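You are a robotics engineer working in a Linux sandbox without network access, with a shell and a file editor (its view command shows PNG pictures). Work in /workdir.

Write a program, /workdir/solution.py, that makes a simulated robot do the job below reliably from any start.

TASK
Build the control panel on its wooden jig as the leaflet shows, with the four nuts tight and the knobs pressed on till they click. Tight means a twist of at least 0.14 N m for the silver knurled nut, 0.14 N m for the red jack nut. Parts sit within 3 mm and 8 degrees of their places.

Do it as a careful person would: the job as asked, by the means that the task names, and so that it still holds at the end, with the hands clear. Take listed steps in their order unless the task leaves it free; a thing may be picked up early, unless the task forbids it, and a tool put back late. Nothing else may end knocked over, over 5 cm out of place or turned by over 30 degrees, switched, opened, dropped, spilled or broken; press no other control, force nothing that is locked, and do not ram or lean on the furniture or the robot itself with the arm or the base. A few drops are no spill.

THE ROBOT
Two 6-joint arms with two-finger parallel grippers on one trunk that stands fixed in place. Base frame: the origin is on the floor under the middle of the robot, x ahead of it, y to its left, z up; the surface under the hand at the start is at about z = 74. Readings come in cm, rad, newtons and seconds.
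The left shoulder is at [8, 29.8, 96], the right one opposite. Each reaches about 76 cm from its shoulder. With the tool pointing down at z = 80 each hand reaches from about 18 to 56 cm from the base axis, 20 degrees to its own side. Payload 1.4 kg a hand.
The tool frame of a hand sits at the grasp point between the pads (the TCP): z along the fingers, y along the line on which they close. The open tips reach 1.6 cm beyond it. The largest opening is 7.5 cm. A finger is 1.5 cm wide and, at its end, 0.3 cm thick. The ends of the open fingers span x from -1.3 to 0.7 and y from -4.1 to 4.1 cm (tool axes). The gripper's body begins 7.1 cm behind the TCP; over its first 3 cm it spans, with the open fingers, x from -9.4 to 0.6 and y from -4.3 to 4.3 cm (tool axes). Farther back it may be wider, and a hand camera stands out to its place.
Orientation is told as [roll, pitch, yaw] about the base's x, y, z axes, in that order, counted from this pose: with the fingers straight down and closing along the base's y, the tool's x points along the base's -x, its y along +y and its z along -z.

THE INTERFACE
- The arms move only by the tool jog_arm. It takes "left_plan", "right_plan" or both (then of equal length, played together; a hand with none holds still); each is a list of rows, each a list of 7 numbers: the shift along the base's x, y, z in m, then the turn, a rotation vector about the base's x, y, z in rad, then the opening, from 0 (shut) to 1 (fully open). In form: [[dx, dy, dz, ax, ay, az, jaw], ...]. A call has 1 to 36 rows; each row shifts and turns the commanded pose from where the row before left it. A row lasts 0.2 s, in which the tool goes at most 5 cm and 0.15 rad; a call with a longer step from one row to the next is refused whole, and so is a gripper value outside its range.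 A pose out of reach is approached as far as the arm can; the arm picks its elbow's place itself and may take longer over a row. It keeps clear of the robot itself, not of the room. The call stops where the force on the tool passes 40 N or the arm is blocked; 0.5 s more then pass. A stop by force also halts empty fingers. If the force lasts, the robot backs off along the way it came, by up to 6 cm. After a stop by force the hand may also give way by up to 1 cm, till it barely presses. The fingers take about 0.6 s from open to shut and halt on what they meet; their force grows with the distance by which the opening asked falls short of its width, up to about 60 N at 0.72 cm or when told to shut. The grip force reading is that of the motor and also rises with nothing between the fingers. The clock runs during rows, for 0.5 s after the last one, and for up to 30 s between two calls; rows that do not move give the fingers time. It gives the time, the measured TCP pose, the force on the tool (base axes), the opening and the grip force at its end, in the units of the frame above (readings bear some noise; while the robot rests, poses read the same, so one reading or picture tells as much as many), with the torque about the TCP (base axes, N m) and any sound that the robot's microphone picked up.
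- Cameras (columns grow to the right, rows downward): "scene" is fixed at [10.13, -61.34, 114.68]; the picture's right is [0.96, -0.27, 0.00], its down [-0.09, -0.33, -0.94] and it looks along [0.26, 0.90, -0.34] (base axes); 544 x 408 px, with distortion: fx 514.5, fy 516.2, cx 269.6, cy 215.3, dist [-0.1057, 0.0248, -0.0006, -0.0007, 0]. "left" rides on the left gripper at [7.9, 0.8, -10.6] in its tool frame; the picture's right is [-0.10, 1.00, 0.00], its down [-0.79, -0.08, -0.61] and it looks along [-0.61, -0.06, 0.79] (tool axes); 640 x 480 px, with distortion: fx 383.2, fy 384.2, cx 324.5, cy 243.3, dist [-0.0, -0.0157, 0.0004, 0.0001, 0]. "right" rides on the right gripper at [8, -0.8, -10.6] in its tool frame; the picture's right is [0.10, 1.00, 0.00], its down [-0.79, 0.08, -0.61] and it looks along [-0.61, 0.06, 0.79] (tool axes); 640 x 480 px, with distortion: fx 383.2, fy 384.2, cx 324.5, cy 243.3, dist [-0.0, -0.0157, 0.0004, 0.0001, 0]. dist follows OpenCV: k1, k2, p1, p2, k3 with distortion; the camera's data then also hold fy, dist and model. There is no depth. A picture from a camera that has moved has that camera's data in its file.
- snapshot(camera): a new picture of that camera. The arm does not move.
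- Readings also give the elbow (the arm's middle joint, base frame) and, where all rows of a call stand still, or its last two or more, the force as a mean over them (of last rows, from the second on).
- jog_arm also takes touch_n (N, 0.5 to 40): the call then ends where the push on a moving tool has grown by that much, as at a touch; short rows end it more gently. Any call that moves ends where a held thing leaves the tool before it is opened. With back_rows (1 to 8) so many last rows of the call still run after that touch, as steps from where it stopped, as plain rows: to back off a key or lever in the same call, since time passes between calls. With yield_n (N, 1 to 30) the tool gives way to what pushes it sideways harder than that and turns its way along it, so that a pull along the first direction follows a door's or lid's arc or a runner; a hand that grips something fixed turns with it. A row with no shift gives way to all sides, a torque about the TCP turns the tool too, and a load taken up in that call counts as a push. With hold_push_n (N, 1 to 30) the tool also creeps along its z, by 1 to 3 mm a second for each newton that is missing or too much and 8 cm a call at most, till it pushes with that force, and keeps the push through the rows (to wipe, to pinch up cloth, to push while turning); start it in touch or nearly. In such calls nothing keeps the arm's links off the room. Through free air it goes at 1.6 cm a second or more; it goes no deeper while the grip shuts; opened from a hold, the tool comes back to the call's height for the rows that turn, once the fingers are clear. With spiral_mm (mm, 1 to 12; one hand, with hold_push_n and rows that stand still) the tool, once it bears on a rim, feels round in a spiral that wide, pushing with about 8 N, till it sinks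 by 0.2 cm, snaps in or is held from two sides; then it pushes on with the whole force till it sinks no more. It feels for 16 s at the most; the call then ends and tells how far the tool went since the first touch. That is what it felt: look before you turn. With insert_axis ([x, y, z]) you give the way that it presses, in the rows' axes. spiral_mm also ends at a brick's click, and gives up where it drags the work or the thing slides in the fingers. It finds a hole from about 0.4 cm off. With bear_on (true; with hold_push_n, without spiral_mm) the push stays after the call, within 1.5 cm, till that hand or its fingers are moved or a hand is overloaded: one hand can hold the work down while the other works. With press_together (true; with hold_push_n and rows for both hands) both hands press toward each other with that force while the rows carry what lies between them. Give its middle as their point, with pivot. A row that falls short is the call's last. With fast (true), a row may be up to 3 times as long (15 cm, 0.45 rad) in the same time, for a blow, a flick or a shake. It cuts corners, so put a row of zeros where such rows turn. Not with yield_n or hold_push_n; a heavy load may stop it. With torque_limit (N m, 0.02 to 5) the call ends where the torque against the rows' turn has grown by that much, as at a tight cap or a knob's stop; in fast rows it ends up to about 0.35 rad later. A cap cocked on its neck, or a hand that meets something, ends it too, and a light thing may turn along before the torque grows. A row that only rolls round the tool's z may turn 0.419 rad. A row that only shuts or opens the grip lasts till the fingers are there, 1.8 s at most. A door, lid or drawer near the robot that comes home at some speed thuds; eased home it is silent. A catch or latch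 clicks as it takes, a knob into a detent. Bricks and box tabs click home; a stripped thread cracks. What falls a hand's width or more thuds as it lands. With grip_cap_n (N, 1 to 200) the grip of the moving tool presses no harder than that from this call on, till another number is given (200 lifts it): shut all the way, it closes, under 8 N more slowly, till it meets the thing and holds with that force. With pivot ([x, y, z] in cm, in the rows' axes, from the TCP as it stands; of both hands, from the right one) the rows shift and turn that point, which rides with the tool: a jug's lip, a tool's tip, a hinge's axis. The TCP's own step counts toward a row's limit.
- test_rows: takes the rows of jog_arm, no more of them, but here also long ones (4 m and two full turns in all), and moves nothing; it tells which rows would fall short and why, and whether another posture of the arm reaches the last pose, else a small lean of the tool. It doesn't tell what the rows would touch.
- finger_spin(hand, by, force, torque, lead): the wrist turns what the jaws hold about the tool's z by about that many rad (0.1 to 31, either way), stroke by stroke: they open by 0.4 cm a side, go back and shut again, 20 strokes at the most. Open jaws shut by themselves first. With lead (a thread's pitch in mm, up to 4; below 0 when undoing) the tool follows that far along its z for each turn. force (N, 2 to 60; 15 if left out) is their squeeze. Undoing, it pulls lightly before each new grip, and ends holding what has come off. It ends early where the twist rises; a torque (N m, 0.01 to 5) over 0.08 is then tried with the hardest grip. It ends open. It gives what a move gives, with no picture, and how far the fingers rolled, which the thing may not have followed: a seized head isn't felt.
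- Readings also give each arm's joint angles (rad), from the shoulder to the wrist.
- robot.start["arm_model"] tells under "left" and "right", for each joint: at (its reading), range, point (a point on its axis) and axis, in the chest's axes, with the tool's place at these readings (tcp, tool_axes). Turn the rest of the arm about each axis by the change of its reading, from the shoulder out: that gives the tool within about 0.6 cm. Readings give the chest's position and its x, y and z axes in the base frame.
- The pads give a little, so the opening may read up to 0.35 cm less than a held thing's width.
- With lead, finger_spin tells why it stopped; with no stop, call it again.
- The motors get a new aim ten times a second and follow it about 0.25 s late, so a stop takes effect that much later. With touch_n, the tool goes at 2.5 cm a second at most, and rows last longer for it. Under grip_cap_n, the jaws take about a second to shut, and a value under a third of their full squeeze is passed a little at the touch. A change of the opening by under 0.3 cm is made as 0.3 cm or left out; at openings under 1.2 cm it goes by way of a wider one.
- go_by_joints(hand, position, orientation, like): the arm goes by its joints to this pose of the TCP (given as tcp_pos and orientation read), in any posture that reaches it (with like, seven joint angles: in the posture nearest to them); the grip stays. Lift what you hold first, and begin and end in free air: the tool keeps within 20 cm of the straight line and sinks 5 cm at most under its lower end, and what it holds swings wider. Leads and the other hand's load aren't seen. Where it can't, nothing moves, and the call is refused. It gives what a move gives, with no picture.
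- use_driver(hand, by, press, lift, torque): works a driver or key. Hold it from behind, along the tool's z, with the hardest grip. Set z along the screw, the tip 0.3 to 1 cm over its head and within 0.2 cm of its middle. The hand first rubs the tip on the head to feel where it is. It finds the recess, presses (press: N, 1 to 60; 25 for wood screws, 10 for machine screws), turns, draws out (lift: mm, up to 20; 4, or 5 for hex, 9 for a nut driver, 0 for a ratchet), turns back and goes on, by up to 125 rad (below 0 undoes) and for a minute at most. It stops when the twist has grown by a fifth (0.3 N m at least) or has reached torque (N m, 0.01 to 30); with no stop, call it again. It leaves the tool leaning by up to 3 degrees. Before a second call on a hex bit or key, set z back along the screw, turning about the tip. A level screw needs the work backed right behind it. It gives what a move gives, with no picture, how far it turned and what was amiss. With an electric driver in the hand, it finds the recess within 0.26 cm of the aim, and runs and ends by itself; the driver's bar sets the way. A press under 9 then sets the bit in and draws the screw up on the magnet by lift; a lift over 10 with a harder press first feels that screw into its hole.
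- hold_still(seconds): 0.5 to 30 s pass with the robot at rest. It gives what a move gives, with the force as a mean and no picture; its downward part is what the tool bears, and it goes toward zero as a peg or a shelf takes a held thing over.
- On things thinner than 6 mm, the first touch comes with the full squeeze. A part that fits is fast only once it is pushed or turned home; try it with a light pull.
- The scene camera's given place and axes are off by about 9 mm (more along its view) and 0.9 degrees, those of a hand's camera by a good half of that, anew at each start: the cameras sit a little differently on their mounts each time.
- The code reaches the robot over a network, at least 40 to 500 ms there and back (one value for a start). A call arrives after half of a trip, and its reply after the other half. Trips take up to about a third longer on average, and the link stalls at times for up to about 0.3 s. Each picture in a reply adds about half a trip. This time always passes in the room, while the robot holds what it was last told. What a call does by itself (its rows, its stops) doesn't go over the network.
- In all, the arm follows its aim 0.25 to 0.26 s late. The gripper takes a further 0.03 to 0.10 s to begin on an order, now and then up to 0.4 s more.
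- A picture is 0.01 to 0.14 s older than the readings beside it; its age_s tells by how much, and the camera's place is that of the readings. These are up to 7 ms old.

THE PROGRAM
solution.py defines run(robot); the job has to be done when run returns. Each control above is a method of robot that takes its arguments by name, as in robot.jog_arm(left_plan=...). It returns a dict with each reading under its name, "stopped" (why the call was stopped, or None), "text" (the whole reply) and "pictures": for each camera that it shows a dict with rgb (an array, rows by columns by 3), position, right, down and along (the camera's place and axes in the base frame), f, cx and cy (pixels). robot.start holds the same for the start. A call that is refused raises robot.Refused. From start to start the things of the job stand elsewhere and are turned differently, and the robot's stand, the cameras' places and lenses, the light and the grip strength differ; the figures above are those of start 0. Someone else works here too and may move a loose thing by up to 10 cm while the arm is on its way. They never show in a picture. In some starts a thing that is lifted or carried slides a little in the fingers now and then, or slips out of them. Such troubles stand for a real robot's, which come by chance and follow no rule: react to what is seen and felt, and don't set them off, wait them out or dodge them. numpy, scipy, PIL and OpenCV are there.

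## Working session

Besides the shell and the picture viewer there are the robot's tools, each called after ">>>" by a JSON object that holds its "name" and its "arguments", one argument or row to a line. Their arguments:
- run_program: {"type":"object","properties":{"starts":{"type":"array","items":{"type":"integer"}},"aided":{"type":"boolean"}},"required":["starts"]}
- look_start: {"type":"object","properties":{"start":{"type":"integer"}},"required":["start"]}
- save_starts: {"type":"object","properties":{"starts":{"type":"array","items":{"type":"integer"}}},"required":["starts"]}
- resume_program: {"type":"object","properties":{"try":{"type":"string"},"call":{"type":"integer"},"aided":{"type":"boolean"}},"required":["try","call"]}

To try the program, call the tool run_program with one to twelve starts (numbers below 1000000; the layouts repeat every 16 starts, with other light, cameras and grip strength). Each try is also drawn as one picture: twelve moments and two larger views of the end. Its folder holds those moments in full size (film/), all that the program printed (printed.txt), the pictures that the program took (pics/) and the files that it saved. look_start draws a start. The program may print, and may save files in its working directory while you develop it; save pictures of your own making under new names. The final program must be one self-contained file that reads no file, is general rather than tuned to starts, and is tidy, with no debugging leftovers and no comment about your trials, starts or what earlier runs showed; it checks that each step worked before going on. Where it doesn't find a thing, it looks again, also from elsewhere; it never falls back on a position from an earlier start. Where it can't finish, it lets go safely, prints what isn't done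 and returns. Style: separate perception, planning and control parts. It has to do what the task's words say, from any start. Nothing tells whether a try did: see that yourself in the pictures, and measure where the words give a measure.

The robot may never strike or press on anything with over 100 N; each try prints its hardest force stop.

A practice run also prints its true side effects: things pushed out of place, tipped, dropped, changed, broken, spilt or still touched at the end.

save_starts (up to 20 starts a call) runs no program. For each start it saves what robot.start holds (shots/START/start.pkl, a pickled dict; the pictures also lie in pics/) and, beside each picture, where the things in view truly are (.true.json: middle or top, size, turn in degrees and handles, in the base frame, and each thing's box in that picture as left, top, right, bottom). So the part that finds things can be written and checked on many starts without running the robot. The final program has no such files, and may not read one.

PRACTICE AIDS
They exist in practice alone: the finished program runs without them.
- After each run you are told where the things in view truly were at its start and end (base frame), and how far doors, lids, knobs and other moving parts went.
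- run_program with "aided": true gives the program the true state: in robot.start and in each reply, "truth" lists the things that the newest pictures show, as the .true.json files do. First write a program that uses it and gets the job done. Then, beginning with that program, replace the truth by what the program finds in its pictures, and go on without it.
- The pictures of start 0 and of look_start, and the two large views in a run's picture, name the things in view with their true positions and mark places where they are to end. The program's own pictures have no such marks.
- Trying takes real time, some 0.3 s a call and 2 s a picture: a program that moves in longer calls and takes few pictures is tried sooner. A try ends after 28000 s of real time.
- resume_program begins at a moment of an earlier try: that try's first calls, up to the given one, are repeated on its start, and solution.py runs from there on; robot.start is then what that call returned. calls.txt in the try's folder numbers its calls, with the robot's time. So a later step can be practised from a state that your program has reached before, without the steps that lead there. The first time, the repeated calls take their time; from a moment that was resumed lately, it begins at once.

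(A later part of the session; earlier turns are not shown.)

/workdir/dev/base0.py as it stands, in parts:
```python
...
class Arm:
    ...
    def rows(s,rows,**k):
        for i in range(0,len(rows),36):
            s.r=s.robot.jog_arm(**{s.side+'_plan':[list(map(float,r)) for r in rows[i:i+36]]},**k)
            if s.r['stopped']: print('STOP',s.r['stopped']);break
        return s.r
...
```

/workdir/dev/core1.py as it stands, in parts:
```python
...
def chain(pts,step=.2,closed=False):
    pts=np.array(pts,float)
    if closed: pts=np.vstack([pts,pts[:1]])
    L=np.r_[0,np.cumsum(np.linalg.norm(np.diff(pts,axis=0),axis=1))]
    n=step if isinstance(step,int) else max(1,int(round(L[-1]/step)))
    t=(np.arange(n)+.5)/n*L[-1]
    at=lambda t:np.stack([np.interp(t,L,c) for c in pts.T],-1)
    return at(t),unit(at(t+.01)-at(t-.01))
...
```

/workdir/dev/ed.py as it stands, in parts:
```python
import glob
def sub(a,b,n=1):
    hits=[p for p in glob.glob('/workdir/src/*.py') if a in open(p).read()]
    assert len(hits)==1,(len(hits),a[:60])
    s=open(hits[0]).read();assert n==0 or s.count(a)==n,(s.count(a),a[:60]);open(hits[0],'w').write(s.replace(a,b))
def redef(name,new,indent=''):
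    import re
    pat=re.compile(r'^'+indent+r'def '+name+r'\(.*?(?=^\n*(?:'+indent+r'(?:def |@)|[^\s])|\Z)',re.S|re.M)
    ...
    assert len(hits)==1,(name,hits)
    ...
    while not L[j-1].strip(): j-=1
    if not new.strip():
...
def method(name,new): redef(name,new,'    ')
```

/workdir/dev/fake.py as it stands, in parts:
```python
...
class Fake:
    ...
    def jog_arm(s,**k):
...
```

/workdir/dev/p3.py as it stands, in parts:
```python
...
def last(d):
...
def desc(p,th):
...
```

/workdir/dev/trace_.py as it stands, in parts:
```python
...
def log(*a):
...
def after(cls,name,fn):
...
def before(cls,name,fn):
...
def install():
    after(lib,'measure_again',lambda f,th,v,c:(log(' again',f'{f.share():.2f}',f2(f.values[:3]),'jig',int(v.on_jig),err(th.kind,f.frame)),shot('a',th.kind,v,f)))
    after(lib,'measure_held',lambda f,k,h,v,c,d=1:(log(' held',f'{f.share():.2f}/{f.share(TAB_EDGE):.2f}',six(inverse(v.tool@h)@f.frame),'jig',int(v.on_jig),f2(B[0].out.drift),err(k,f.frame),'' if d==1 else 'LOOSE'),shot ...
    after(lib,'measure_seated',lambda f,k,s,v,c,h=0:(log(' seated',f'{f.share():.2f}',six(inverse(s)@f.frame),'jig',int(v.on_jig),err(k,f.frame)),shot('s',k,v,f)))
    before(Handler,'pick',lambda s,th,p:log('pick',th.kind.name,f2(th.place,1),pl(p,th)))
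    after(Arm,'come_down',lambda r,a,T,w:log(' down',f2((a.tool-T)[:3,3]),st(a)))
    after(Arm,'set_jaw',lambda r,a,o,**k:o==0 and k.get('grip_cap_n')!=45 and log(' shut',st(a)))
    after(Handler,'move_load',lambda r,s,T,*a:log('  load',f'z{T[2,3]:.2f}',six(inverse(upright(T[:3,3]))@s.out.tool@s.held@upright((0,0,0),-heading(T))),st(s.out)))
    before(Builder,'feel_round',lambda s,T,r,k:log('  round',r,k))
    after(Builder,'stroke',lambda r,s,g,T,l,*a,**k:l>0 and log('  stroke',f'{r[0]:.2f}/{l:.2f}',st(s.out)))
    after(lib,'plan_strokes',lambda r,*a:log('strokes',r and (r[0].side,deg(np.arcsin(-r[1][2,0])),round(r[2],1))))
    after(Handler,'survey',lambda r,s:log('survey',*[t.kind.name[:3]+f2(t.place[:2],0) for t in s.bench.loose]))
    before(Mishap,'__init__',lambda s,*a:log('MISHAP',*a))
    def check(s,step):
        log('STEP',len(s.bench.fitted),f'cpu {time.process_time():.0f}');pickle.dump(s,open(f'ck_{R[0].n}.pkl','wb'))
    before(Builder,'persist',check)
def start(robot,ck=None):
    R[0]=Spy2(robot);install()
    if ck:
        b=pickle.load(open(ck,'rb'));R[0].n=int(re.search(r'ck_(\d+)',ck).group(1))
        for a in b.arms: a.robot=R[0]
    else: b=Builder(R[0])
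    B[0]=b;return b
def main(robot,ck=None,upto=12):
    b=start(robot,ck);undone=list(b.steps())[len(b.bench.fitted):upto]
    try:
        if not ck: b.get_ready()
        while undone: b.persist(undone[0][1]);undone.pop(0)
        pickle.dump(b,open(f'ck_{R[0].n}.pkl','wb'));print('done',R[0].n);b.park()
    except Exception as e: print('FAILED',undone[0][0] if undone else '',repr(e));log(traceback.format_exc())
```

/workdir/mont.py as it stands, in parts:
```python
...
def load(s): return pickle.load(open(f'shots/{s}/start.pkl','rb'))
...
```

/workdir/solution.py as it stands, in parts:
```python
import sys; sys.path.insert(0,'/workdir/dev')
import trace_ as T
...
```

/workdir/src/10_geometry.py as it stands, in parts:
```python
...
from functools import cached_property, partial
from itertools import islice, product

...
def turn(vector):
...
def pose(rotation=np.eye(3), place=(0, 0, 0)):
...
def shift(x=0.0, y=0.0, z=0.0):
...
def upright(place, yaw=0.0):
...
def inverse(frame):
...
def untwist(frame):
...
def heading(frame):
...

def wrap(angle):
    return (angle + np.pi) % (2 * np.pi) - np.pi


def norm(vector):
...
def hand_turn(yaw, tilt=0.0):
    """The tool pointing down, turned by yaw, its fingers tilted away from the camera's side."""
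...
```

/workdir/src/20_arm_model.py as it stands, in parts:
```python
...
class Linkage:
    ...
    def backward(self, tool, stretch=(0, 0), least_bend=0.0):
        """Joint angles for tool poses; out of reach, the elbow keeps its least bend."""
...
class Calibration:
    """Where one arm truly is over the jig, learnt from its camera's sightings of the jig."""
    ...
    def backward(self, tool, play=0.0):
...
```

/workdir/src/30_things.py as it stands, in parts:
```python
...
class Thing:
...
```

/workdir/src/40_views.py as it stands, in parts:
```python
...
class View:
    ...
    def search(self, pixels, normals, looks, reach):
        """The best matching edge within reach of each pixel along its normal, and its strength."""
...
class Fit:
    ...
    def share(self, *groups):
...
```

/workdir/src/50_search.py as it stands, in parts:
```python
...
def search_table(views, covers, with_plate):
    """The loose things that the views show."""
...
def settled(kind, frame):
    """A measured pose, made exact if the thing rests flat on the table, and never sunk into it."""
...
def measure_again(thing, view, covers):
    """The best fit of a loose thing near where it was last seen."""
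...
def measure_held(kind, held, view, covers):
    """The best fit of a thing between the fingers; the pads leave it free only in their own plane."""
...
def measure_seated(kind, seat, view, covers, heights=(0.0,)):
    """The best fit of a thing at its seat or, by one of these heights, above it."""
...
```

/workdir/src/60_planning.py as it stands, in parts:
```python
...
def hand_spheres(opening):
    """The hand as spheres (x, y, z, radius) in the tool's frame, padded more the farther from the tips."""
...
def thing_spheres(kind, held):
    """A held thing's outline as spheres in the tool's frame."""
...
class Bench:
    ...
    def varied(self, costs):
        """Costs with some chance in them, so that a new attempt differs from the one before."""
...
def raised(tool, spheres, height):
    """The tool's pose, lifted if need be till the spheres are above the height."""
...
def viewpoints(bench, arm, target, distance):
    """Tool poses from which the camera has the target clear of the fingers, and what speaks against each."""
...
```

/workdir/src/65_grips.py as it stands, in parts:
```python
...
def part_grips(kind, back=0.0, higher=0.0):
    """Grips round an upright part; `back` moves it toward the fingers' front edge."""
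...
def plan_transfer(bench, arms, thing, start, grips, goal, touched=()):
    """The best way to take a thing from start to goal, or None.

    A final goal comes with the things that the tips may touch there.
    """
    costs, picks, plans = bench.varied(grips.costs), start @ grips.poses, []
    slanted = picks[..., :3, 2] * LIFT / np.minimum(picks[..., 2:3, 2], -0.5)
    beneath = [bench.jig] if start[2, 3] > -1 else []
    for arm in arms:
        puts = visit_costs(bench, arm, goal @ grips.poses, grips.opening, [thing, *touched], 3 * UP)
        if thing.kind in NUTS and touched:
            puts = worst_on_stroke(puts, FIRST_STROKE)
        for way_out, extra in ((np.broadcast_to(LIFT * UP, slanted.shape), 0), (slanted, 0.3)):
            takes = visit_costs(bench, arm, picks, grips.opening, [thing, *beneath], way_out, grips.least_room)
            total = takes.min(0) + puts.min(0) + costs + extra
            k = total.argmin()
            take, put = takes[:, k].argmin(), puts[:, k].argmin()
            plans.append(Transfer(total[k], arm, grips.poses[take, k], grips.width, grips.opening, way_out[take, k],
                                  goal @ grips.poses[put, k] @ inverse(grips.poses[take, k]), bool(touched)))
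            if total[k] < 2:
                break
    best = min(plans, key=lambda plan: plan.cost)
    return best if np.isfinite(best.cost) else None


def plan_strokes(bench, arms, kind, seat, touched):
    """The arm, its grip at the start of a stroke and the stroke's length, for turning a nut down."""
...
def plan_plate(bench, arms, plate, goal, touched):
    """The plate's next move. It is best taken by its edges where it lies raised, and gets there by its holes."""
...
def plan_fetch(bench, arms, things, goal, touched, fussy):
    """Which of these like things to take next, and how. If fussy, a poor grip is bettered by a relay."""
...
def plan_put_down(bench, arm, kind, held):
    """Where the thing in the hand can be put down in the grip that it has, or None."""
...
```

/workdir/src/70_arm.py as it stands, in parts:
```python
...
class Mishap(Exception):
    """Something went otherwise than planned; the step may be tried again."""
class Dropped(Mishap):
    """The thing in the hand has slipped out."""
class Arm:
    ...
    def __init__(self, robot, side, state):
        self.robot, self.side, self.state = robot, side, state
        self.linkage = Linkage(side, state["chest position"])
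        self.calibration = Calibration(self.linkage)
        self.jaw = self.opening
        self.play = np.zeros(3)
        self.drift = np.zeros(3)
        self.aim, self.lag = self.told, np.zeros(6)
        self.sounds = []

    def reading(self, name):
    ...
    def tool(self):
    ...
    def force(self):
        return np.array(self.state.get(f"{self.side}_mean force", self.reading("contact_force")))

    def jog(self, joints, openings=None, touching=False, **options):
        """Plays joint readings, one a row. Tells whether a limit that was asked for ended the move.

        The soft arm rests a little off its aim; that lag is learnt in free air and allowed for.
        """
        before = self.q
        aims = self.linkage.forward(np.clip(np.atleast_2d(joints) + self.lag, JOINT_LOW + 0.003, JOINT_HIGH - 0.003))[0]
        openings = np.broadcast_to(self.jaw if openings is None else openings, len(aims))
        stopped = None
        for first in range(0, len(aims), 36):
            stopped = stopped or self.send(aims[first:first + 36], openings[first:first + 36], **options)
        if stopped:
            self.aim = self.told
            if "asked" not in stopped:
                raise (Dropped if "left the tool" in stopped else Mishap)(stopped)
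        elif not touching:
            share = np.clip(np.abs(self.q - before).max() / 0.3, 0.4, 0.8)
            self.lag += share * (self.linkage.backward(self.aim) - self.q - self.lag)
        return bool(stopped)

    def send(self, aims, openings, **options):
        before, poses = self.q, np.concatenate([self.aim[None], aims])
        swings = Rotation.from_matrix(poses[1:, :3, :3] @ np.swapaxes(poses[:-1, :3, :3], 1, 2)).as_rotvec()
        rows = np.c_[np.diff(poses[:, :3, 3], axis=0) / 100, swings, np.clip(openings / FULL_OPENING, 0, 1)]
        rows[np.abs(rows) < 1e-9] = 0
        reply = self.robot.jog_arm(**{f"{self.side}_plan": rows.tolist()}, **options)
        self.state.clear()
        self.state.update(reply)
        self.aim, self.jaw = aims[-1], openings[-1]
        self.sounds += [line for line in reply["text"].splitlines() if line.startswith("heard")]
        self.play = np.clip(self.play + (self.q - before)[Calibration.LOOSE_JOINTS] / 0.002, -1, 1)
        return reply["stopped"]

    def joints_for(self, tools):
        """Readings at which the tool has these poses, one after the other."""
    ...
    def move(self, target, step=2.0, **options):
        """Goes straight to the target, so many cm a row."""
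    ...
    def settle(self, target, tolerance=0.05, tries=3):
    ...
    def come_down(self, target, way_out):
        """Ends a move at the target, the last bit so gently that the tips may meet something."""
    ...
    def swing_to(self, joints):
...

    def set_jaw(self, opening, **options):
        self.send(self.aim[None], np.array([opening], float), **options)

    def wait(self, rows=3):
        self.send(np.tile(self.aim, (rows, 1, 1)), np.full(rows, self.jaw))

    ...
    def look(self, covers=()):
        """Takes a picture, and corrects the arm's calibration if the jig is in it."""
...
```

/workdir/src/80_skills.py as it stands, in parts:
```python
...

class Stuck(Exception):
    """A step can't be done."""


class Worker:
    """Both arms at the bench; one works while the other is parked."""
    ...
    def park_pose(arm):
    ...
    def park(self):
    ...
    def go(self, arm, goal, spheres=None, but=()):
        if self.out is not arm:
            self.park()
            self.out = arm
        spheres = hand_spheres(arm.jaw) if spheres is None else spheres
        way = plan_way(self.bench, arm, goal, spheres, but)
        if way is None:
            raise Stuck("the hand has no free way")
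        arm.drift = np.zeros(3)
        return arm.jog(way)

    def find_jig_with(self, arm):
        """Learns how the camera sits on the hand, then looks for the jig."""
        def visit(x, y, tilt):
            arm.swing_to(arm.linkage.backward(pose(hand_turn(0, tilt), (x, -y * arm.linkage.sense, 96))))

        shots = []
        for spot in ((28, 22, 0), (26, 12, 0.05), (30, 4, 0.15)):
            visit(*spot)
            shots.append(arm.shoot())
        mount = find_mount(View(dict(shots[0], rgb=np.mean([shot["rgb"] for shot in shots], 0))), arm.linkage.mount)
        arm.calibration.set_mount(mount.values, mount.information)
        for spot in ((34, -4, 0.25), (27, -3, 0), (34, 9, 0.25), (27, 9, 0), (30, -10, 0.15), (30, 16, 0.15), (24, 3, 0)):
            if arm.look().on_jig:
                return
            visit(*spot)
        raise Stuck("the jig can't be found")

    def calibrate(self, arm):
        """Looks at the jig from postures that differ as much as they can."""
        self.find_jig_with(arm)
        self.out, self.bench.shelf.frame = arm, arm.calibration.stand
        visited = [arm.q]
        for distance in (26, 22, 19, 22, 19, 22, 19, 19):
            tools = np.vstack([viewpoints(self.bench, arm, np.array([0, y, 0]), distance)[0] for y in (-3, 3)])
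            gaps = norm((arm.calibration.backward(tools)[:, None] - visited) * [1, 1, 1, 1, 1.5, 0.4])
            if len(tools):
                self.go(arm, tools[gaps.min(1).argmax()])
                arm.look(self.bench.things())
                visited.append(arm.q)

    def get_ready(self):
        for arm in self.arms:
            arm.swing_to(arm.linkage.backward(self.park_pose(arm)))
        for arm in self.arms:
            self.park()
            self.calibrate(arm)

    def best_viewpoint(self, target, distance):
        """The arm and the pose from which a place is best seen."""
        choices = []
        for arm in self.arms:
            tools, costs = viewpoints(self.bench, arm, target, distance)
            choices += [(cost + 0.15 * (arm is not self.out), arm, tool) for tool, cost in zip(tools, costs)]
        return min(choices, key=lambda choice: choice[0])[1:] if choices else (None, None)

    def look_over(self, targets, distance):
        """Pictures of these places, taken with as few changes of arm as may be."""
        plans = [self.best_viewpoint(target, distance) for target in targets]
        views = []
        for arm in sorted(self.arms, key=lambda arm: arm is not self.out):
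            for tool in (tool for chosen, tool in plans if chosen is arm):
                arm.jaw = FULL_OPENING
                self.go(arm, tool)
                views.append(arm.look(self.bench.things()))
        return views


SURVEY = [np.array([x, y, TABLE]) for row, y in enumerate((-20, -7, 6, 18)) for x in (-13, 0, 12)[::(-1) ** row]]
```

```bash
cd /workdir/src; python - <<'E'
import sys;sys.path.insert(0,'/workdir/dev')
from ed import *
sub('''        reply = self.robot.jog_arm(**{f"{self.side}_plan": rows.tolist()}, **options)
''','''        try:
            reply = self.robot.jog_arm(**{f"{self.side}_plan": rows.tolist()}, **options)
        except self.robot.Refused as refusal:
            raise Mishap(f"the robot refused a move: {refusal}") from refusal
''')
sub('''        stopped = None
        for first in range(0, len(aims), 36):
            stopped = stopped or self.send(aims[first:first + 36], openings[first:first + 36], **options)
        if stopped:
            self.aim = self.told
            if "asked" not in stopped:
                raise (Dropped if "left the tool" in stopped else Mishap)(stopped)
        elif not touching:
''','''        stopped = False
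        for first in range(0, len(aims), 36):
            stopped = stopped or self.send(aims[first:first + 36], np.full(len(aims[first:first + 36]), self.jaw), **options)
        if not stopped and not touching:
''')
sub("        openings = np.broadcast_to(self.jaw if openings is None else openings, len(aims))\n","")
sub("def jog(self, joints, openings=None, touching=False, **options):","def jog(self, joints, touching=False, **options):")
sub("        return bool(stopped)\n","        return stopped\n")
sub("self.send(aims[first:first + 36], np.full(len(aims[first:first + 36]), self.jaw), **options)","self.send(aims[first:first + 36], **options)")
sub("    def send(self, aims, openings, **options):","    def send(self, aims, **options):")
sub("np.clip(openings / FULL_OPENING, 0, 1)]","np.full(len(aims), self.jaw / FULL_OPENING)]")
sub("        self.aim, self.jaw = aims[-1], openings[-1]\n",'''        stopped = reply["stopped"]
        self.aim = self.told if stopped else aims[-1]
''')
sub('''        return reply["stopped"]
''','''        if stopped and "asked" not in stopped:
            raise (Dropped if "left the tool" in stopped else Mishap)(stopped)
        return bool(stopped)
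''')
method('set_jaw','''
    def set_jaw(self, opening, **options):
        self.jaw = opening
        self.send(self.aim[None], **options)
''')
method('wait','')
sub('''        return np.array(self.state.get(f"{self.side}_mean force", self.reading("contact_force")))''','''        return np.array(self.reading("contact_force"))''')
sub('''raise Stuck("the hand has no free way")''','''raise Mishap("the hand has no free way")''')
sub('''raise Stuck("the jig can't be found")''','''raise Mishap("the jig can't be found")''')
sub('''class Stuck(Exception):
    """A step can't be done."""


''','''SURVEY = np.array([(x, y, TABLE) for row, y in enumerate((-20, -7, 6, 18)) for x in (-13, 0, 12)[::(-1) ** row]])


''')
sub('''SURVEY = [np.array([x, y, TABLE]) for row, y in enumerate((-20, -7, 6, 18)) for x in (-13, 0, 12)[::(-1) ** row]]


''','')
sub('''        def visit(x, y, tilt):
            arm.swing_to(arm.linkage.backward(pose(hand_turn(0, tilt), (x, -y * arm.linkage.sense, 96))))

        shots = []
''','''        def visit(x, y, tilt):
            place = (x, -y * arm.linkage.sense, 96) + 3 * self.bench.varied(np.zeros(3))
            arm.swing_to(arm.linkage.backward(pose(hand_turn(0, tilt), place)))

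        arm.calibration, arm.jaw, shots = Calibration(arm.linkage), FULL_OPENING, []
''')
sub('''                visited.append(arm.q)
''','''                visited.append(arm.q)
        if len(arm.calibration.sightings) < 5:
            raise Mishap("the jig was seen too seldom")
''')
method('get_ready','''
    def get_ready(self):
        for arm in self.arms:
            arm.swing_to(arm.linkage.backward(self.park_pose(arm)))
        self.out = None
        for arm in self.arms:
            self.park()
            self.calibrate(arm)
''')
method('best_viewpoint','''
    def best_viewpoint(self, target, distance, variety):
        """The arm and the pose from which a place is best seen."""
        choices = []
        for arm in self.arms:
            tools, costs = viewpoints(self.bench, arm, target, distance)
            costs = costs + 0.15 * (arm is not self.out) + variety * self.bench.chance.random(len(costs))
            choices += [(cost, arm, tool) for tool, cost in zip(tools, costs)]
        return min(choices, key=lambda choice: choice[0])[1:] if choices else (None, None)
''')
sub("def look_over(self, targets, distance):","def look_over(self, targets, distance, variety=0.0):")
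sub("self.best_viewpoint(target, distance) for","self.best_viewpoint(target, distance, variety) for")
E
cat > 85_handling.py <<'E'
# ======================================================================================
# Control: taking things and putting them down
# ======================================================================================

GRIP_FORCES = {VOLUME: 25, TONE: 25, JACK: 25, PLATE: 30, SILVER_NUT: 30, RED_NUT: 30, KNOB: 45}
SURE = 0.55  # the share of its edges that a thing has to show
CLEAR_OF_ALL = 5.5


class Handler(Worker):
    """Carries one thing at a time: `load` is that thing and `held` its pose in the tool's frame."""

    def __init__(self, robot):
        super().__init__(robot)
        self.load = self.held = self.wide = None

    def covers(self, but=()):
        return [thing for thing in self.bench.things(but) if thing.kind is not NEIGHBOURS]

    def survey(self):
        """Finds the loose things anew; after a mishap, from other places than before."""
        bench, change = self.bench, min(self.bench.whim, 1.0)
        views = self.look_over(SURVEY + change * bench.chance.uniform(-3, 3, 3) * [1, 1, 0], 25 - 2 * change, change)
        bench.loose = []
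        bench.loose = search_table(views, self.covers() + [bench.shelf], all(thing.kind is not PLATE for thing in bench.fitted))

    def look_again(self, thing):
        """Measures a thing from close by. Tells whether all around it is as it was known."""
        view = self.out.look(self.covers())
        fit = measure_again(thing, view, self.covers([thing]))
        if fit.share() < SURE:
            raise Mishap(f"the {thing.kind.name} is no longer where it was")
        moved, thing.frame = norm(fit.frame[:3, 3] - thing.place), settled(thing.kind, fit.frame)
        newcomers = search_table([view], self.covers(), False)
        self.bench.loose += newcomers
        return moved < 0.6 and not newcomers

    def take_hold(self, thing, plan):
        """Grips the thing; False if the plan has to be made anew."""
        arm = plan.arm
        arm.jaw = plan.opening
        self.go(arm, shift(*plan.way_out) @ thing.frame @ plan.grip)
        if not self.look_again(thing):
            return False
        arm.come_down(thing.frame @ plan.grip, plan.way_out)
        held = inverse(arm.tool) @ thing.frame
        held[1, 3] = inverse(plan.grip)[1, 3]
        arm.set_jaw(0, grip_cap_n=GRIP_FORCES[thing.kind])
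        if abs(arm.opening - plan.width + 0.15) > 0.4:
            arm.set_jaw(plan.opening)
            raise Mishap(f"the fingers missed the {thing.kind.name}")
        self.bench.loose.remove(thing)
        self.load, self.held, self.wide = thing, held, plan.opening
        return True

    def pick(self, thing, plan):
        """Takes the thing up; False if the plan has to be made anew."""
        if not self.take_hold(thing, plan):
            return False
        self.out.move(shift(*plan.way_out) @ thing.frame @ plan.grip, step=1.0)
        self.look_at_load()
        return True

    def sees_load(self):
        """Measures how the load sits in the fingers. Tells whether that worked."""
        arm, kind = self.out, self.load.kind
        if arm.opening < 0.5:
            raise Dropped(f"the {kind.name} has left the fingers")
        view = arm.look(self.covers() + [Thing(kind, arm.tool @ self.held)])
        fit = measure_held(kind, self.held, view, self.covers())
        if fit.share() > 0.45:
            self.held = inverse(view.tool) @ fit.frame
        return fit.share() > 0.45

    def look_at_load(self):
        if not self.sees_load():
            raise Mishap(f"the {self.load.kind.name} doesn't sit in the fingers as it should")

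    def carry_to(self, frame):
        arm = self.out
        spheres = np.vstack([hand_spheres(arm.opening), thing_spheres(self.load.kind, self.held)])
        self.go(arm, frame @ inverse(self.held), spheres)

    def move_load(self, frame, step=0.3):
        self.out.move(frame @ inverse(self.held), step=step, touching=True)

    def height_over(self, frame):
        return (self.out.tool @ self.held)[2, 3] - frame[2, 3]

    def release(self, frame):
        """Leaves the load at this pose and draws back."""
        arm, thing = self.out, self.load
        thing.frame, self.load = frame, None
        self.bench.loose.append(thing)
        arm.set_jaw(self.wide)
        arm.move(shift(z=3) @ arm.tool, step=1.0)
        return thing

    def put_down(self, frame):
        self.carry_to(shift(z=2) @ frame)
        self.sees_load()
        self.out.come_down(shift(z=-0.08) @ raised(frame @ inverse(self.held), hand_spheres(self.wide), TABLE), UP)
        return self.release(frame)

    def fetch(self, kind, goal, touched):
        """Takes up a thing of this kind in a grip that suits the goal. Gives the goal, turned as suits the grip."""
        relays = 0
        for _ in range(10):
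            if all(thing.kind is not kind for thing in self.bench.loose):
                self.survey()
            things = [thing for thing in self.bench.loose if thing.kind is kind]
            if not things:
                raise Mishap(f"no {kind.name} is to be seen")
            thing, plan = plan_fetch(self.bench, self.arms, things, goal, touched, fussy=relays < 2)
            if not plan:
                raise Mishap(f"the {kind.name} can't be reached")
            if self.pick(thing, plan):
                if plan.final:
                    return plan.goal
                self.put_down(plan.goal)
                relays += 1
        raise Mishap(f"the {kind.name} can't be taken")

    def recover(self):
        """Lifts the hand clear and puts down what it holds. After a mishap, nothing on the table is sure."""
        arm = self.out
        if arm:
            if not self.load and arm.jaw == 0:
                arm.set_jaw(min(max(self.wide, arm.opening + 0.8), FULL_OPENING))
            clear = raised(arm.tool, hand_spheres(arm.opening), CLEAR_OF_ALL if arm.tool[2, 3] > 0.5 else TRAVEL_HEIGHT)
            arm.move(clear, step=1.0)
        if self.load:
            frame = plan_put_down(self.bench, arm, self.load.kind, self.held)
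            if frame is None:
                raise Mishap(f"there is no room to put the {self.load.kind.name} down")
            self.put_down(frame)
        self.bench.loose = []


E
cat > 90_job.py <<'E'
# ======================================================================================
# Control: the job
# ======================================================================================

PLATE_SEAT = upright((POCKETS[0, 0], 0, 1.0))
NUT_SEATS = upright(POCKETS * [1, 1, 0] + UP)
NUT_STARTS = {SILVER_NUT: 0.6, RED_NUT: 0.45}  # above the seat, where the thread takes
KNOB_SEAT = 1.95
INTO_POCKET = ((0.15, 0.04), (0.22, 0.08), (0.15, 0.3), (0.32, 0.04), (0.25, 0.3))
OVER_SHAFTS = ((0.15, 0.01), (0.25, 0.02), (0.35, 0.03), (0.45, 0.02))
OVER_BUSHES = ((0.1, 0.01), (0.16, 0.02), (0.22, 0.01), (0.3, 0.03))
OVER_SHAFT = ((0.18, 0.04), (0.28, 0.04), (0.38, 0.04), (0.48, 0.04))
TWIST, THREAD_PITCH = 0.26, 0.1
FIRM_PUSH = 28
ATTEMPTS = 7


class Builder(Handler):
    """The leaflet's steps."""

    def near(self, place):
        """The fitted things that the tips may come close to when working at this place."""
        return [thing for thing in self.bench.fitted if thing.kind is PLATE or norm(thing.place[:2] - place[:2]) < 1]

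    def hover(self, frame):
        """Holds the load at this pose, measured anew."""
        self.out.move(shift(z=0.3) @ frame @ inverse(self.held), step=1.0)
        self.look_at_load()
        self.out.move(frame @ inverse(self.held))
        self.out.settle(frame @ inverse(self.held), 0.04, 3)

    def feel_round(self, frame, radius, rock):
        """Rubs the load round this pose, twice, rocking it about its axis."""
        part = np.arange(1, 19) / 18
        sway = radius * np.sqrt(np.abs(np.sin(np.pi * part)))
        way = frame @ upright(np.c_[sway * np.cos(4 * np.pi * part), sway * np.sin(4 * np.pi * part), 0 * part],
                              rock * np.sin((6 if rock < 0.1 else 2) * np.pi * part))
        self.out.jog(self.out.joints_for(way @ inverse(self.held)), touching=True)

    def work_in(self, goal, rim, searches):
        """Lowers the load past a rim so high above the goal. Each search is a radius and a rocking angle."""
        def sinks():
            self.move_load(shift(z=rim - 0.7) @ goal, 0.25)
            return self.height_over(goal) < rim - 0.38

        for radius, rock in searches:
            self.hover(shift(z=rim + 0.22) @ goal)
            if sinks():
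                return
            self.move_load(shift(z=rim - 0.2) @ goal)
            self.feel_round(shift(z=rim - 0.2) @ goal, radius, rock)
            if sinks():
                return
        raise Mishap(f"the {self.load.kind.name} doesn't go in")

    def views_of(self, seat):
        """Pictures of a seat, one after the other, from different sides."""
        for distance in (17, 19, 21):
            yield from self.look_over([seat[:3, 3]], distance, variety=1.0)

    def see_at(self, kind, seat, view, heights):
        """The pose of a thing of this kind if the view shows it at or above the seat, else None."""
        covers = [thing for thing in self.covers() if thing.kind is not kind or norm(thing.place - seat[:3, 3]) > 1.5]
        fit = measure_seated(kind, seat, view, covers, heights)
        return fit.frame if fit.share() > SURE else None

    def left_at(self, kind, seat, heights):
        """The thing that an earlier attempt has left at or above this seat, if there is one."""
        if self.bench.whim:
            frames = [self.see_at(kind, seat, view, heights) for view in self.views_of(seat)]
            frames = [frame for frame in frames if frame is not None]
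            if len(frames) >= 2:
                self.bench.loose.append(Thing(kind, frames[0]))
                return self.bench.loose[-1]
        return None

    def accept(self, thing, seat, tolerance=0.2):
        """Counts the thing as fitted once it is seen to be at its seat."""
        for view in chain([self.out.look(self.covers())], self.views_of(seat)):
            frame = self.see_at(thing.kind, seat, view, (0, 0.3))
            if frame is not None and is_at(frame, seat, tolerance):
                self.bench.loose.remove(thing)
                self.bench.fitted.append(thing)
                thing.frame = seat
                return
        raise Mishap(f"the {thing.kind.name} isn't at its place")

    def seat_part(self, kind, k):
        seat = upright(POCKETS[k])
        part = self.left_at(kind, seat, (0, 0.3, 0.6))
        if not part or not is_at(part.frame, seat):
            self.fetch(kind, seat, [self.bench.jig])
            self.carry_to(shift(z=2.4) @ seat)
            self.work_in(seat, POCKET_DEPTH, INTO_POCKET)
            part = self.release(seat)
        self.accept(part, seat)

    def lay_plate(self):
        plate = self.left_at(PLATE, PLATE_SEAT, (0, 0.3, 0.6))
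        if not plate or not is_at(plate.frame, PLATE_SEAT):
            self.fetch(PLATE, PLATE_SEAT, [self.bench.jig])
            self.carry_to(shift(z=3.6) @ PLATE_SEAT)
            self.work_in(PLATE_SEAT, 2.2, OVER_SHAFTS)
            self.work_in(PLATE_SEAT, 0.62, OVER_BUSHES)
            plate = self.release(PLATE_SEAT)
        self.accept(plate, PLATE_SEAT)

    def stroke(self, grip, start, length, sink=0.0, step=0.13, **options):
        """Turns the hand clockwise about a nut's axis. Gives how far it got and whether the twist stopped it."""
        arm, part = self.out, np.linspace(0, 1, int(abs(length) / step) + 2)[1:]
        way = start @ upright(np.outer(-sink * part, UP), -length * part) @ grip
        stopped = arm.jog(arm.joints_for(way), touching=True, **options)
        turned = -heading(inverse(start) @ arm.tool @ inverse(grip))
        return length / 2 + wrap(turned - length / 2), stopped

    def start_nut(self, kind, k):
        """Sets a nut on its thread and gives it a first turn."""
        start = shift(z=NUT_STARTS[kind]) @ NUT_SEATS[k]
        goal = self.fetch(kind, start, self.near(POCKETS[k]))
        self.carry_to(shift(z=2.6) @ goal)
        if kind is SILVER_NUT:
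            self.work_in(goal, SHAFT_TOP - goal[2, 3], OVER_SHAFT)
        self.hover(shift(z=0.35) @ goal)
        self.move_load(shift(z=-0.2) @ goal, 0.2)
        self.stroke(inverse(self.held), shift(z=-0.2) @ goal, 1.3, torque_limit=TWIST)
        return self.release(start)

    def tighten(self, nut, k):
        """Turns a nut down, stroke by stroke, till the twist stops two strokes in a row early."""
        seat = NUT_SEATS[k]
        plan = plan_strokes(self.bench, self.arms, nut.kind, seat, self.near(POCKETS[k]) + [nut])
        if not plan:
            raise Mishap("the nut can't be reached")
        arm, grip, length = plan
        arm.jaw = self.wide = nut.kind.width + 1.0
        self.go(arm, shift(z=2.5) @ seat @ grip)
        arm.look(self.covers())
        start, allowed = shift(z=0.1) @ seat, 2 * np.pi * (NUT_STARTS[nut.kind] / THREAD_PITCH + 2)
        arm.come_down(start @ grip, UP)
        early_stops, stopped = 0, False
        while early_stops < 2 and allowed > 0:
            arm.set_jaw(0, grip_cap_n=45)
            if abs(arm.opening - nut.kind.width + 0.1) > 0.35:
                raise Mishap("the nut isn't on its thread")
            turned, stopped = self.stroke(grip, start, min(length, 1.2) if stopped else length, sink=0.1,
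                                          step=0.06 if stopped else 0.13, torque_limit=TWIST)
            early_stops = early_stops + 1 if stopped and turned < 0.6 else 0
            allowed -= max(turned, 0.5)
            arm.set_jaw(self.wide)
            self.stroke(grip, start @ upright((0, 0, 0), -turned), -turned)
            arm.settle(start @ grip, 0.07, 1)
        arm.move(shift(z=2.5) @ start @ grip, step=1.0)
        if early_stops < 2:
            raise Mishap("the nut doesn't get tight")

    def fit_nut(self, kind, k):
        nut = self.left_at(kind, NUT_SEATS[k], (0, 0.3, 0.6)) or self.start_nut(kind, k)
        self.tighten(nut, k)
        self.accept(nut, NUT_SEATS[k])

    def push_home(self, goal):
        """Pushes the knob in the hand down till it clicks or the push is firm. Tells whether it clicked."""
        arm = self.out
        for depth in np.arange(0.3, 2.6, 0.25):
            if arm.clicked or arm.force[2] > FIRM_PUSH:
                break
            self.move_load(shift(z=-depth) @ goal)
        self.move_load(goal)
        return arm.clicked

    def press_knob(self, k):
        seat, touched = upright(np.r_[POCKETS[k, :2], KNOB_SEAT]), self.near(POCKETS[k])
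        knob = self.left_at(KNOB, seat, (0, 0.35, 0.7, 1.05))
        if knob:
            plan = plan_transfer(self.bench, self.arms, knob, knob.frame, part_grips(KNOB), knob.frame, touched)
            if not plan or not self.take_hold(knob, plan):
                raise Mishap("the knob on the shaft can't be gripped")
            goal = upright(seat[:3, 3], heading(knob.frame))
        else:
            goal = self.fetch(KNOB, seat, touched)
            self.carry_to(shift(z=2.4) @ goal)
        self.out.clicked = False
        if not knob:
            self.work_in(goal, SHAFT_TOP - KNOB_SEAT, OVER_SHAFT)
        if not self.push_home(goal) and not knob:
            self.release(goal)
            raise Mishap("the knob didn't click")
        self.accept(self.release(goal), goal, 0.3)

    def steps(self):
        yield "finding the jig", self.get_ready
        for k, kind in enumerate((VOLUME, VOLUME, TONE, JACK)):
            yield f"{kind.name} in pocket {k + 1}", partial(self.seat_part, kind, k)
        yield "plate", self.lay_plate
        for k, kind in enumerate((SILVER_NUT, SILVER_NUT, SILVER_NUT, RED_NUT)):
            yield f"{kind.name} at hole {k + 1}", partial(self.fit_nut, kind, k)
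        for k in range(3):
            yield f"knob on shaft {k + 1}", partial(self.press_knob, k)

    def persist(self, step):
        """Does a step, anew and a little differently after each mishap. Tells whether it was done."""
        for attempt in range(ATTEMPTS):
            self.bench.whim = 0.25 * attempt
            try:
                if attempt:
                    self.recover()
                step()
                return True
            except Mishap as mishap:
                print(f"Mishap: {mishap}")
                if isinstance(mishap, Dropped):
                    self.load = None
        return False

    def withdraw(self):
        self.recover()
        self.park()


def run(robot):
    builder = Builder(robot)
    undone = list(builder.steps())
    while undone and builder.persist(undone[0][1]):
        undone.pop(0)
    builder.persist(builder.withdraw if undone else builder.park)
    print("Not done: " + ", ".join(name for name, _ in undone) if undone else "The control panel is built.")
E
python - <<'E'
import sys;sys.path.insert(0,'/workdir/dev')
from ed import *
sub("from itertools import islice, product","from itertools import chain, islice, product")
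sub("        self.sounds = []\n","        self.clicked = False\n")
sub('''        self.sounds += [line for line in reply["text"].splitlines() if line.startswith("heard")]
''','''        self.clicked |= any(line.startswith("heard") and ("snap" in line or "click" in line)
                            for line in reply["text"].splitlines())
''')
sub('''def wrap(angle):''','''def is_at(frame, seat, tolerance=0.2):
    gap = untwist(inverse(seat) @ frame)
    return norm(gap[:3]) < tolerance and norm(gap[3:]) < 0.12


def wrap(angle):''')
sub('''    beneath = [bench.jig] if start[2, 3] > -1 else []
''','''    beneath = touched if start[2, 3] > -1 else ()
''')
s=open('/workdir/dev/trace_.py').read()
s=s.replace("after(lib,'measure_held',lambda f,k,h,v,c,d=1:","after(lib,'measure_held',lambda f,k,h,v,c:").replace(",'' if d==1 else 'LOOSE')",")")
s=s.replace("before(Handler,'pick',lambda s,th,p:log('pick',","before(Handler,'take_hold',lambda s,th,p:log('pick' if p.final else 'relay',")
s=s[:s.index('def main(')]+'''def main(robot,ck=None,upto=13):
    b=start(robot,ck);undone=list(b.steps())[len(b.bench.fitted)+1 if ck else 0:upto]
    try:
        while undone and b.persist(undone[0][1]): undone.pop(0)
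        b.persist(b.withdraw if undone else b.park);print('FAILED '+undone[0][0] if undone else 'done',R[0].n)
    except Exception as e: print('CRASH',undone[0][0] if undone else '',repr(e));log(traceback.format_exc())
'''
s=s.replace("        for a in b.arms: a.robot=R[0]\n","        for a in b.arms: a.robot=R[0];a.clicked=False\n        b.bench.whim=0\n")
open('/workdir/dev/trace_.py','w').write(s)
E
cat > /workdir/dev/sol_dev.py <<'E'
import sys; sys.path.insert(0,'/workdir/dev')
import trace_ as T
def run(robot): T.main(robot)
E
cp /workdir/dev/sol_dev.py /workdir/solution.py; cd /workdir; cat src/[0-9]*.py > /tmp/s.py; python -m pyflakes /tmp/s.py 2>&1 | head; cd dev; cat > p4.py <<'E'
from p3 import *
for s in(0,3,7,8,11,15):
    b=last(f'019_start{s}');b.bench.whim=0;th=[t for t in b.bench.loose if t.kind is PLATE][0];th.frame=settled(PLATE,th.frame);print(s,end=' ')
    for i in range(4):
        t0=time.time();p=plan_plate(b.bench,b.arms,th,PLATE_SEAT,[b.bench.jig]);print(desc(p,th),p and (p.goal[:3,3],deg(heading(p.goal))),round(time.time()-t0,1),end=' | ')
        if not p or p.final: break
        th.frame=p.goal
    b.bench.loose.remove(th);f=plan_put_down(b.bench,p.arm,PLATE,inverse(p.grip));print('put',f is not None and f[:3,3])
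E
python p4.py
```

```text
python3.13: No module named pyflakes
0 l1.5/y0/yaw-0/t16 (array([ 8. , 14. , -2.3]), np.float64(0.0)) 2.6 | l1.5/y0/yaw-0/t-18 (array([-10.3,   0. ,  -1.3]), np.float64(0.0)) 1.2 | r1.5/y0/yaw90/t10 (array([ 0.896, -0.   ,  1.   ]), np.float64(0.0)) 0.2 | put [-10.3   0.   -1.3]
3 r1.5/y0/yaw-0/t20 (array([-10.3,   0. ,  -1.3]), np.float64(0.0)) 1.1 | r0.9/y0/yaw90/t0 (array([0.896, 0.   , 1.   ]), np.float64(0.0)) 0.2 | put [-11.2   0.   -1.3]
7 l3.0/y0/yaw180/t-18 (array([-11.2,   0. ,  -1.3]), np.float64(180.0)) 1.4 | r1.3/y0/yaw-90/t0 (array([0.896, 0.   , 1.   ]), np.float64(-0.0)) 0.2 | put [-11.2   0.   -1.3]
8 r1.3/y0/yaw-0/t-28 (array([-11.2,   0. ,  -1.3]), np.float64(0.0)) 1.2 | r0.9/y0/yaw90/t0 (array([0.896, 0.   , 1.   ]), np.float64(0.0)) 0.2 | put [-11.2   0.   -1.3]
11 r1.0/y0/yaw90/t0 (array([0.896, 0.   , 1.   ]), np.float64(0.0)) 0.2 | put [-10.3   0.   -1.3]
15 l2.4/y0/yaw-0/t-28 (array([-10.3,   0. ,  -1.3]), np.float64(0.0)) 1.6 | r1.0/y0/yaw90/t0 (array([0.896, 0.   , 1.   ]), np.float64(0.0)) 0.2 | put [-10.3   0.   -1.3]
```

```bash
cd /workdir/dev; python - <<'E'
from ed import *
sub('''        self.move_load(shift(z=-0.2) @ goal, 0.2)
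        self.stroke(inverse(self.held), shift(z=-0.2) @ goal, 1.3, torque_limit=TWIST)
        return self.release(start)
''','''        try:
            self.move_load(shift(z=-0.2) @ goal, 0.2)
            self.stroke(inverse(self.held), shift(z=-0.2) @ goal, 1.3, torque_limit=TWIST)
        finally:
            nut = self.release(start)
        return nut
''')
method('push_home','''
    def push_home(self, goal):
        """Pushes the knob in the hand down till it clicks or the push is firm, and lets go of it."""
        arm = self.out
        try:
            for depth in np.arange(0.3, 2.6, 0.25):
                if arm.clicked or arm.force[2] > FIRM_PUSH:
                    break
                self.move_load(shift(z=-depth) @ goal)
            self.move_load(goal)
        finally:
            knob = self.release(goal)
        return knob

    def press_again(self, knob, k):
        """Gives a firm push to a knob that is on its shaft already."""
        plan = plan_transfer(self.bench, self.arms, knob, knob.frame, part_grips(KNOB), knob.frame, self.near(POCKETS[k]))
        if not plan or not self.take_hold(knob, plan):
            raise Mishap("the knob on the shaft can't be gripped")
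        self.out.clicked = False
        return self.push_home(KNOB_SEATS[k])
''')
method('press_knob','''
    def press_knob(self, k):
        knob = self.left_at(KNOB, KNOB_SEATS[k], (0, 0.35, 0.7, 1.05))
        if knob:
            knob = self.press_again(knob, k)
        else:
            goal = self.fetch(KNOB, KNOB_SEATS[k], self.near(POCKETS[k]))
            self.carry_to(shift(z=2.4) @ goal)
            self.out.clicked = False
            self.work_in(goal, SHAFT_TOP - goal[2, 3], OVER_SHAFT)
            knob = self.push_home(goal)
            if not self.out.clicked:
                raise Mishap("the knob didn't click")
        self.accept(knob, KNOB_SEATS[k], 0.3)
''')
sub("KNOB_SEAT = 1.95\n","KNOB_SEATS = upright(POCKETS[:3] * [1, 1, 0] + 1.95 * UP)\n")
E
cat > rep.py <<'E'
# compact report of a batch of runs: python rep.py 023
import sys,glob,re
for d in sorted(glob.glob(f'/workdir/runs/{sys.argv[1]}_*'),key=lambda d:int(d.split('start')[1])):
    try: L=open(d+'/log.txt').read().split('\n')
    except Exception: print(d.split('_')[-1],open(d+'/printed.txt').read()[-600:].replace('\n',' | '));continue
    n=int(d.split('start')[1]);P=[l for l in open(d+'/printed.txt').read().split('\n') if l and not l.startswith('Mishap')]
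    step=0;ev=[];rounds={};lo={}
    for l in L:
        if ' STEP ' in l: step=int(l.split()[2])
        if 'MISHAP' in l: ev.append(f's{step}'+l.replace(' MISHAP','')[:75])
        if ' relay ' in l: ev.append(f's{step}R')
        if ' round ' in l: rounds[step]=rounds.get(step,0)+1
        m=re.search(r'(again|held|seated) (\d\.\d\d)',l)
        if m: lo[m[1][0]]=min(lo.get(m[1][0],(9,)),(float(m[2]),l.split(']')[0][1:]))
    print(n,f'L{n%16}',P[-1][:70] if P else '','rounds',rounds,'low',' '.join(f'{k}{v[0]}@{v[1]}' for k,v in lo.items()),'|',' '.join(ev))
E
```

```text
(no output)
```

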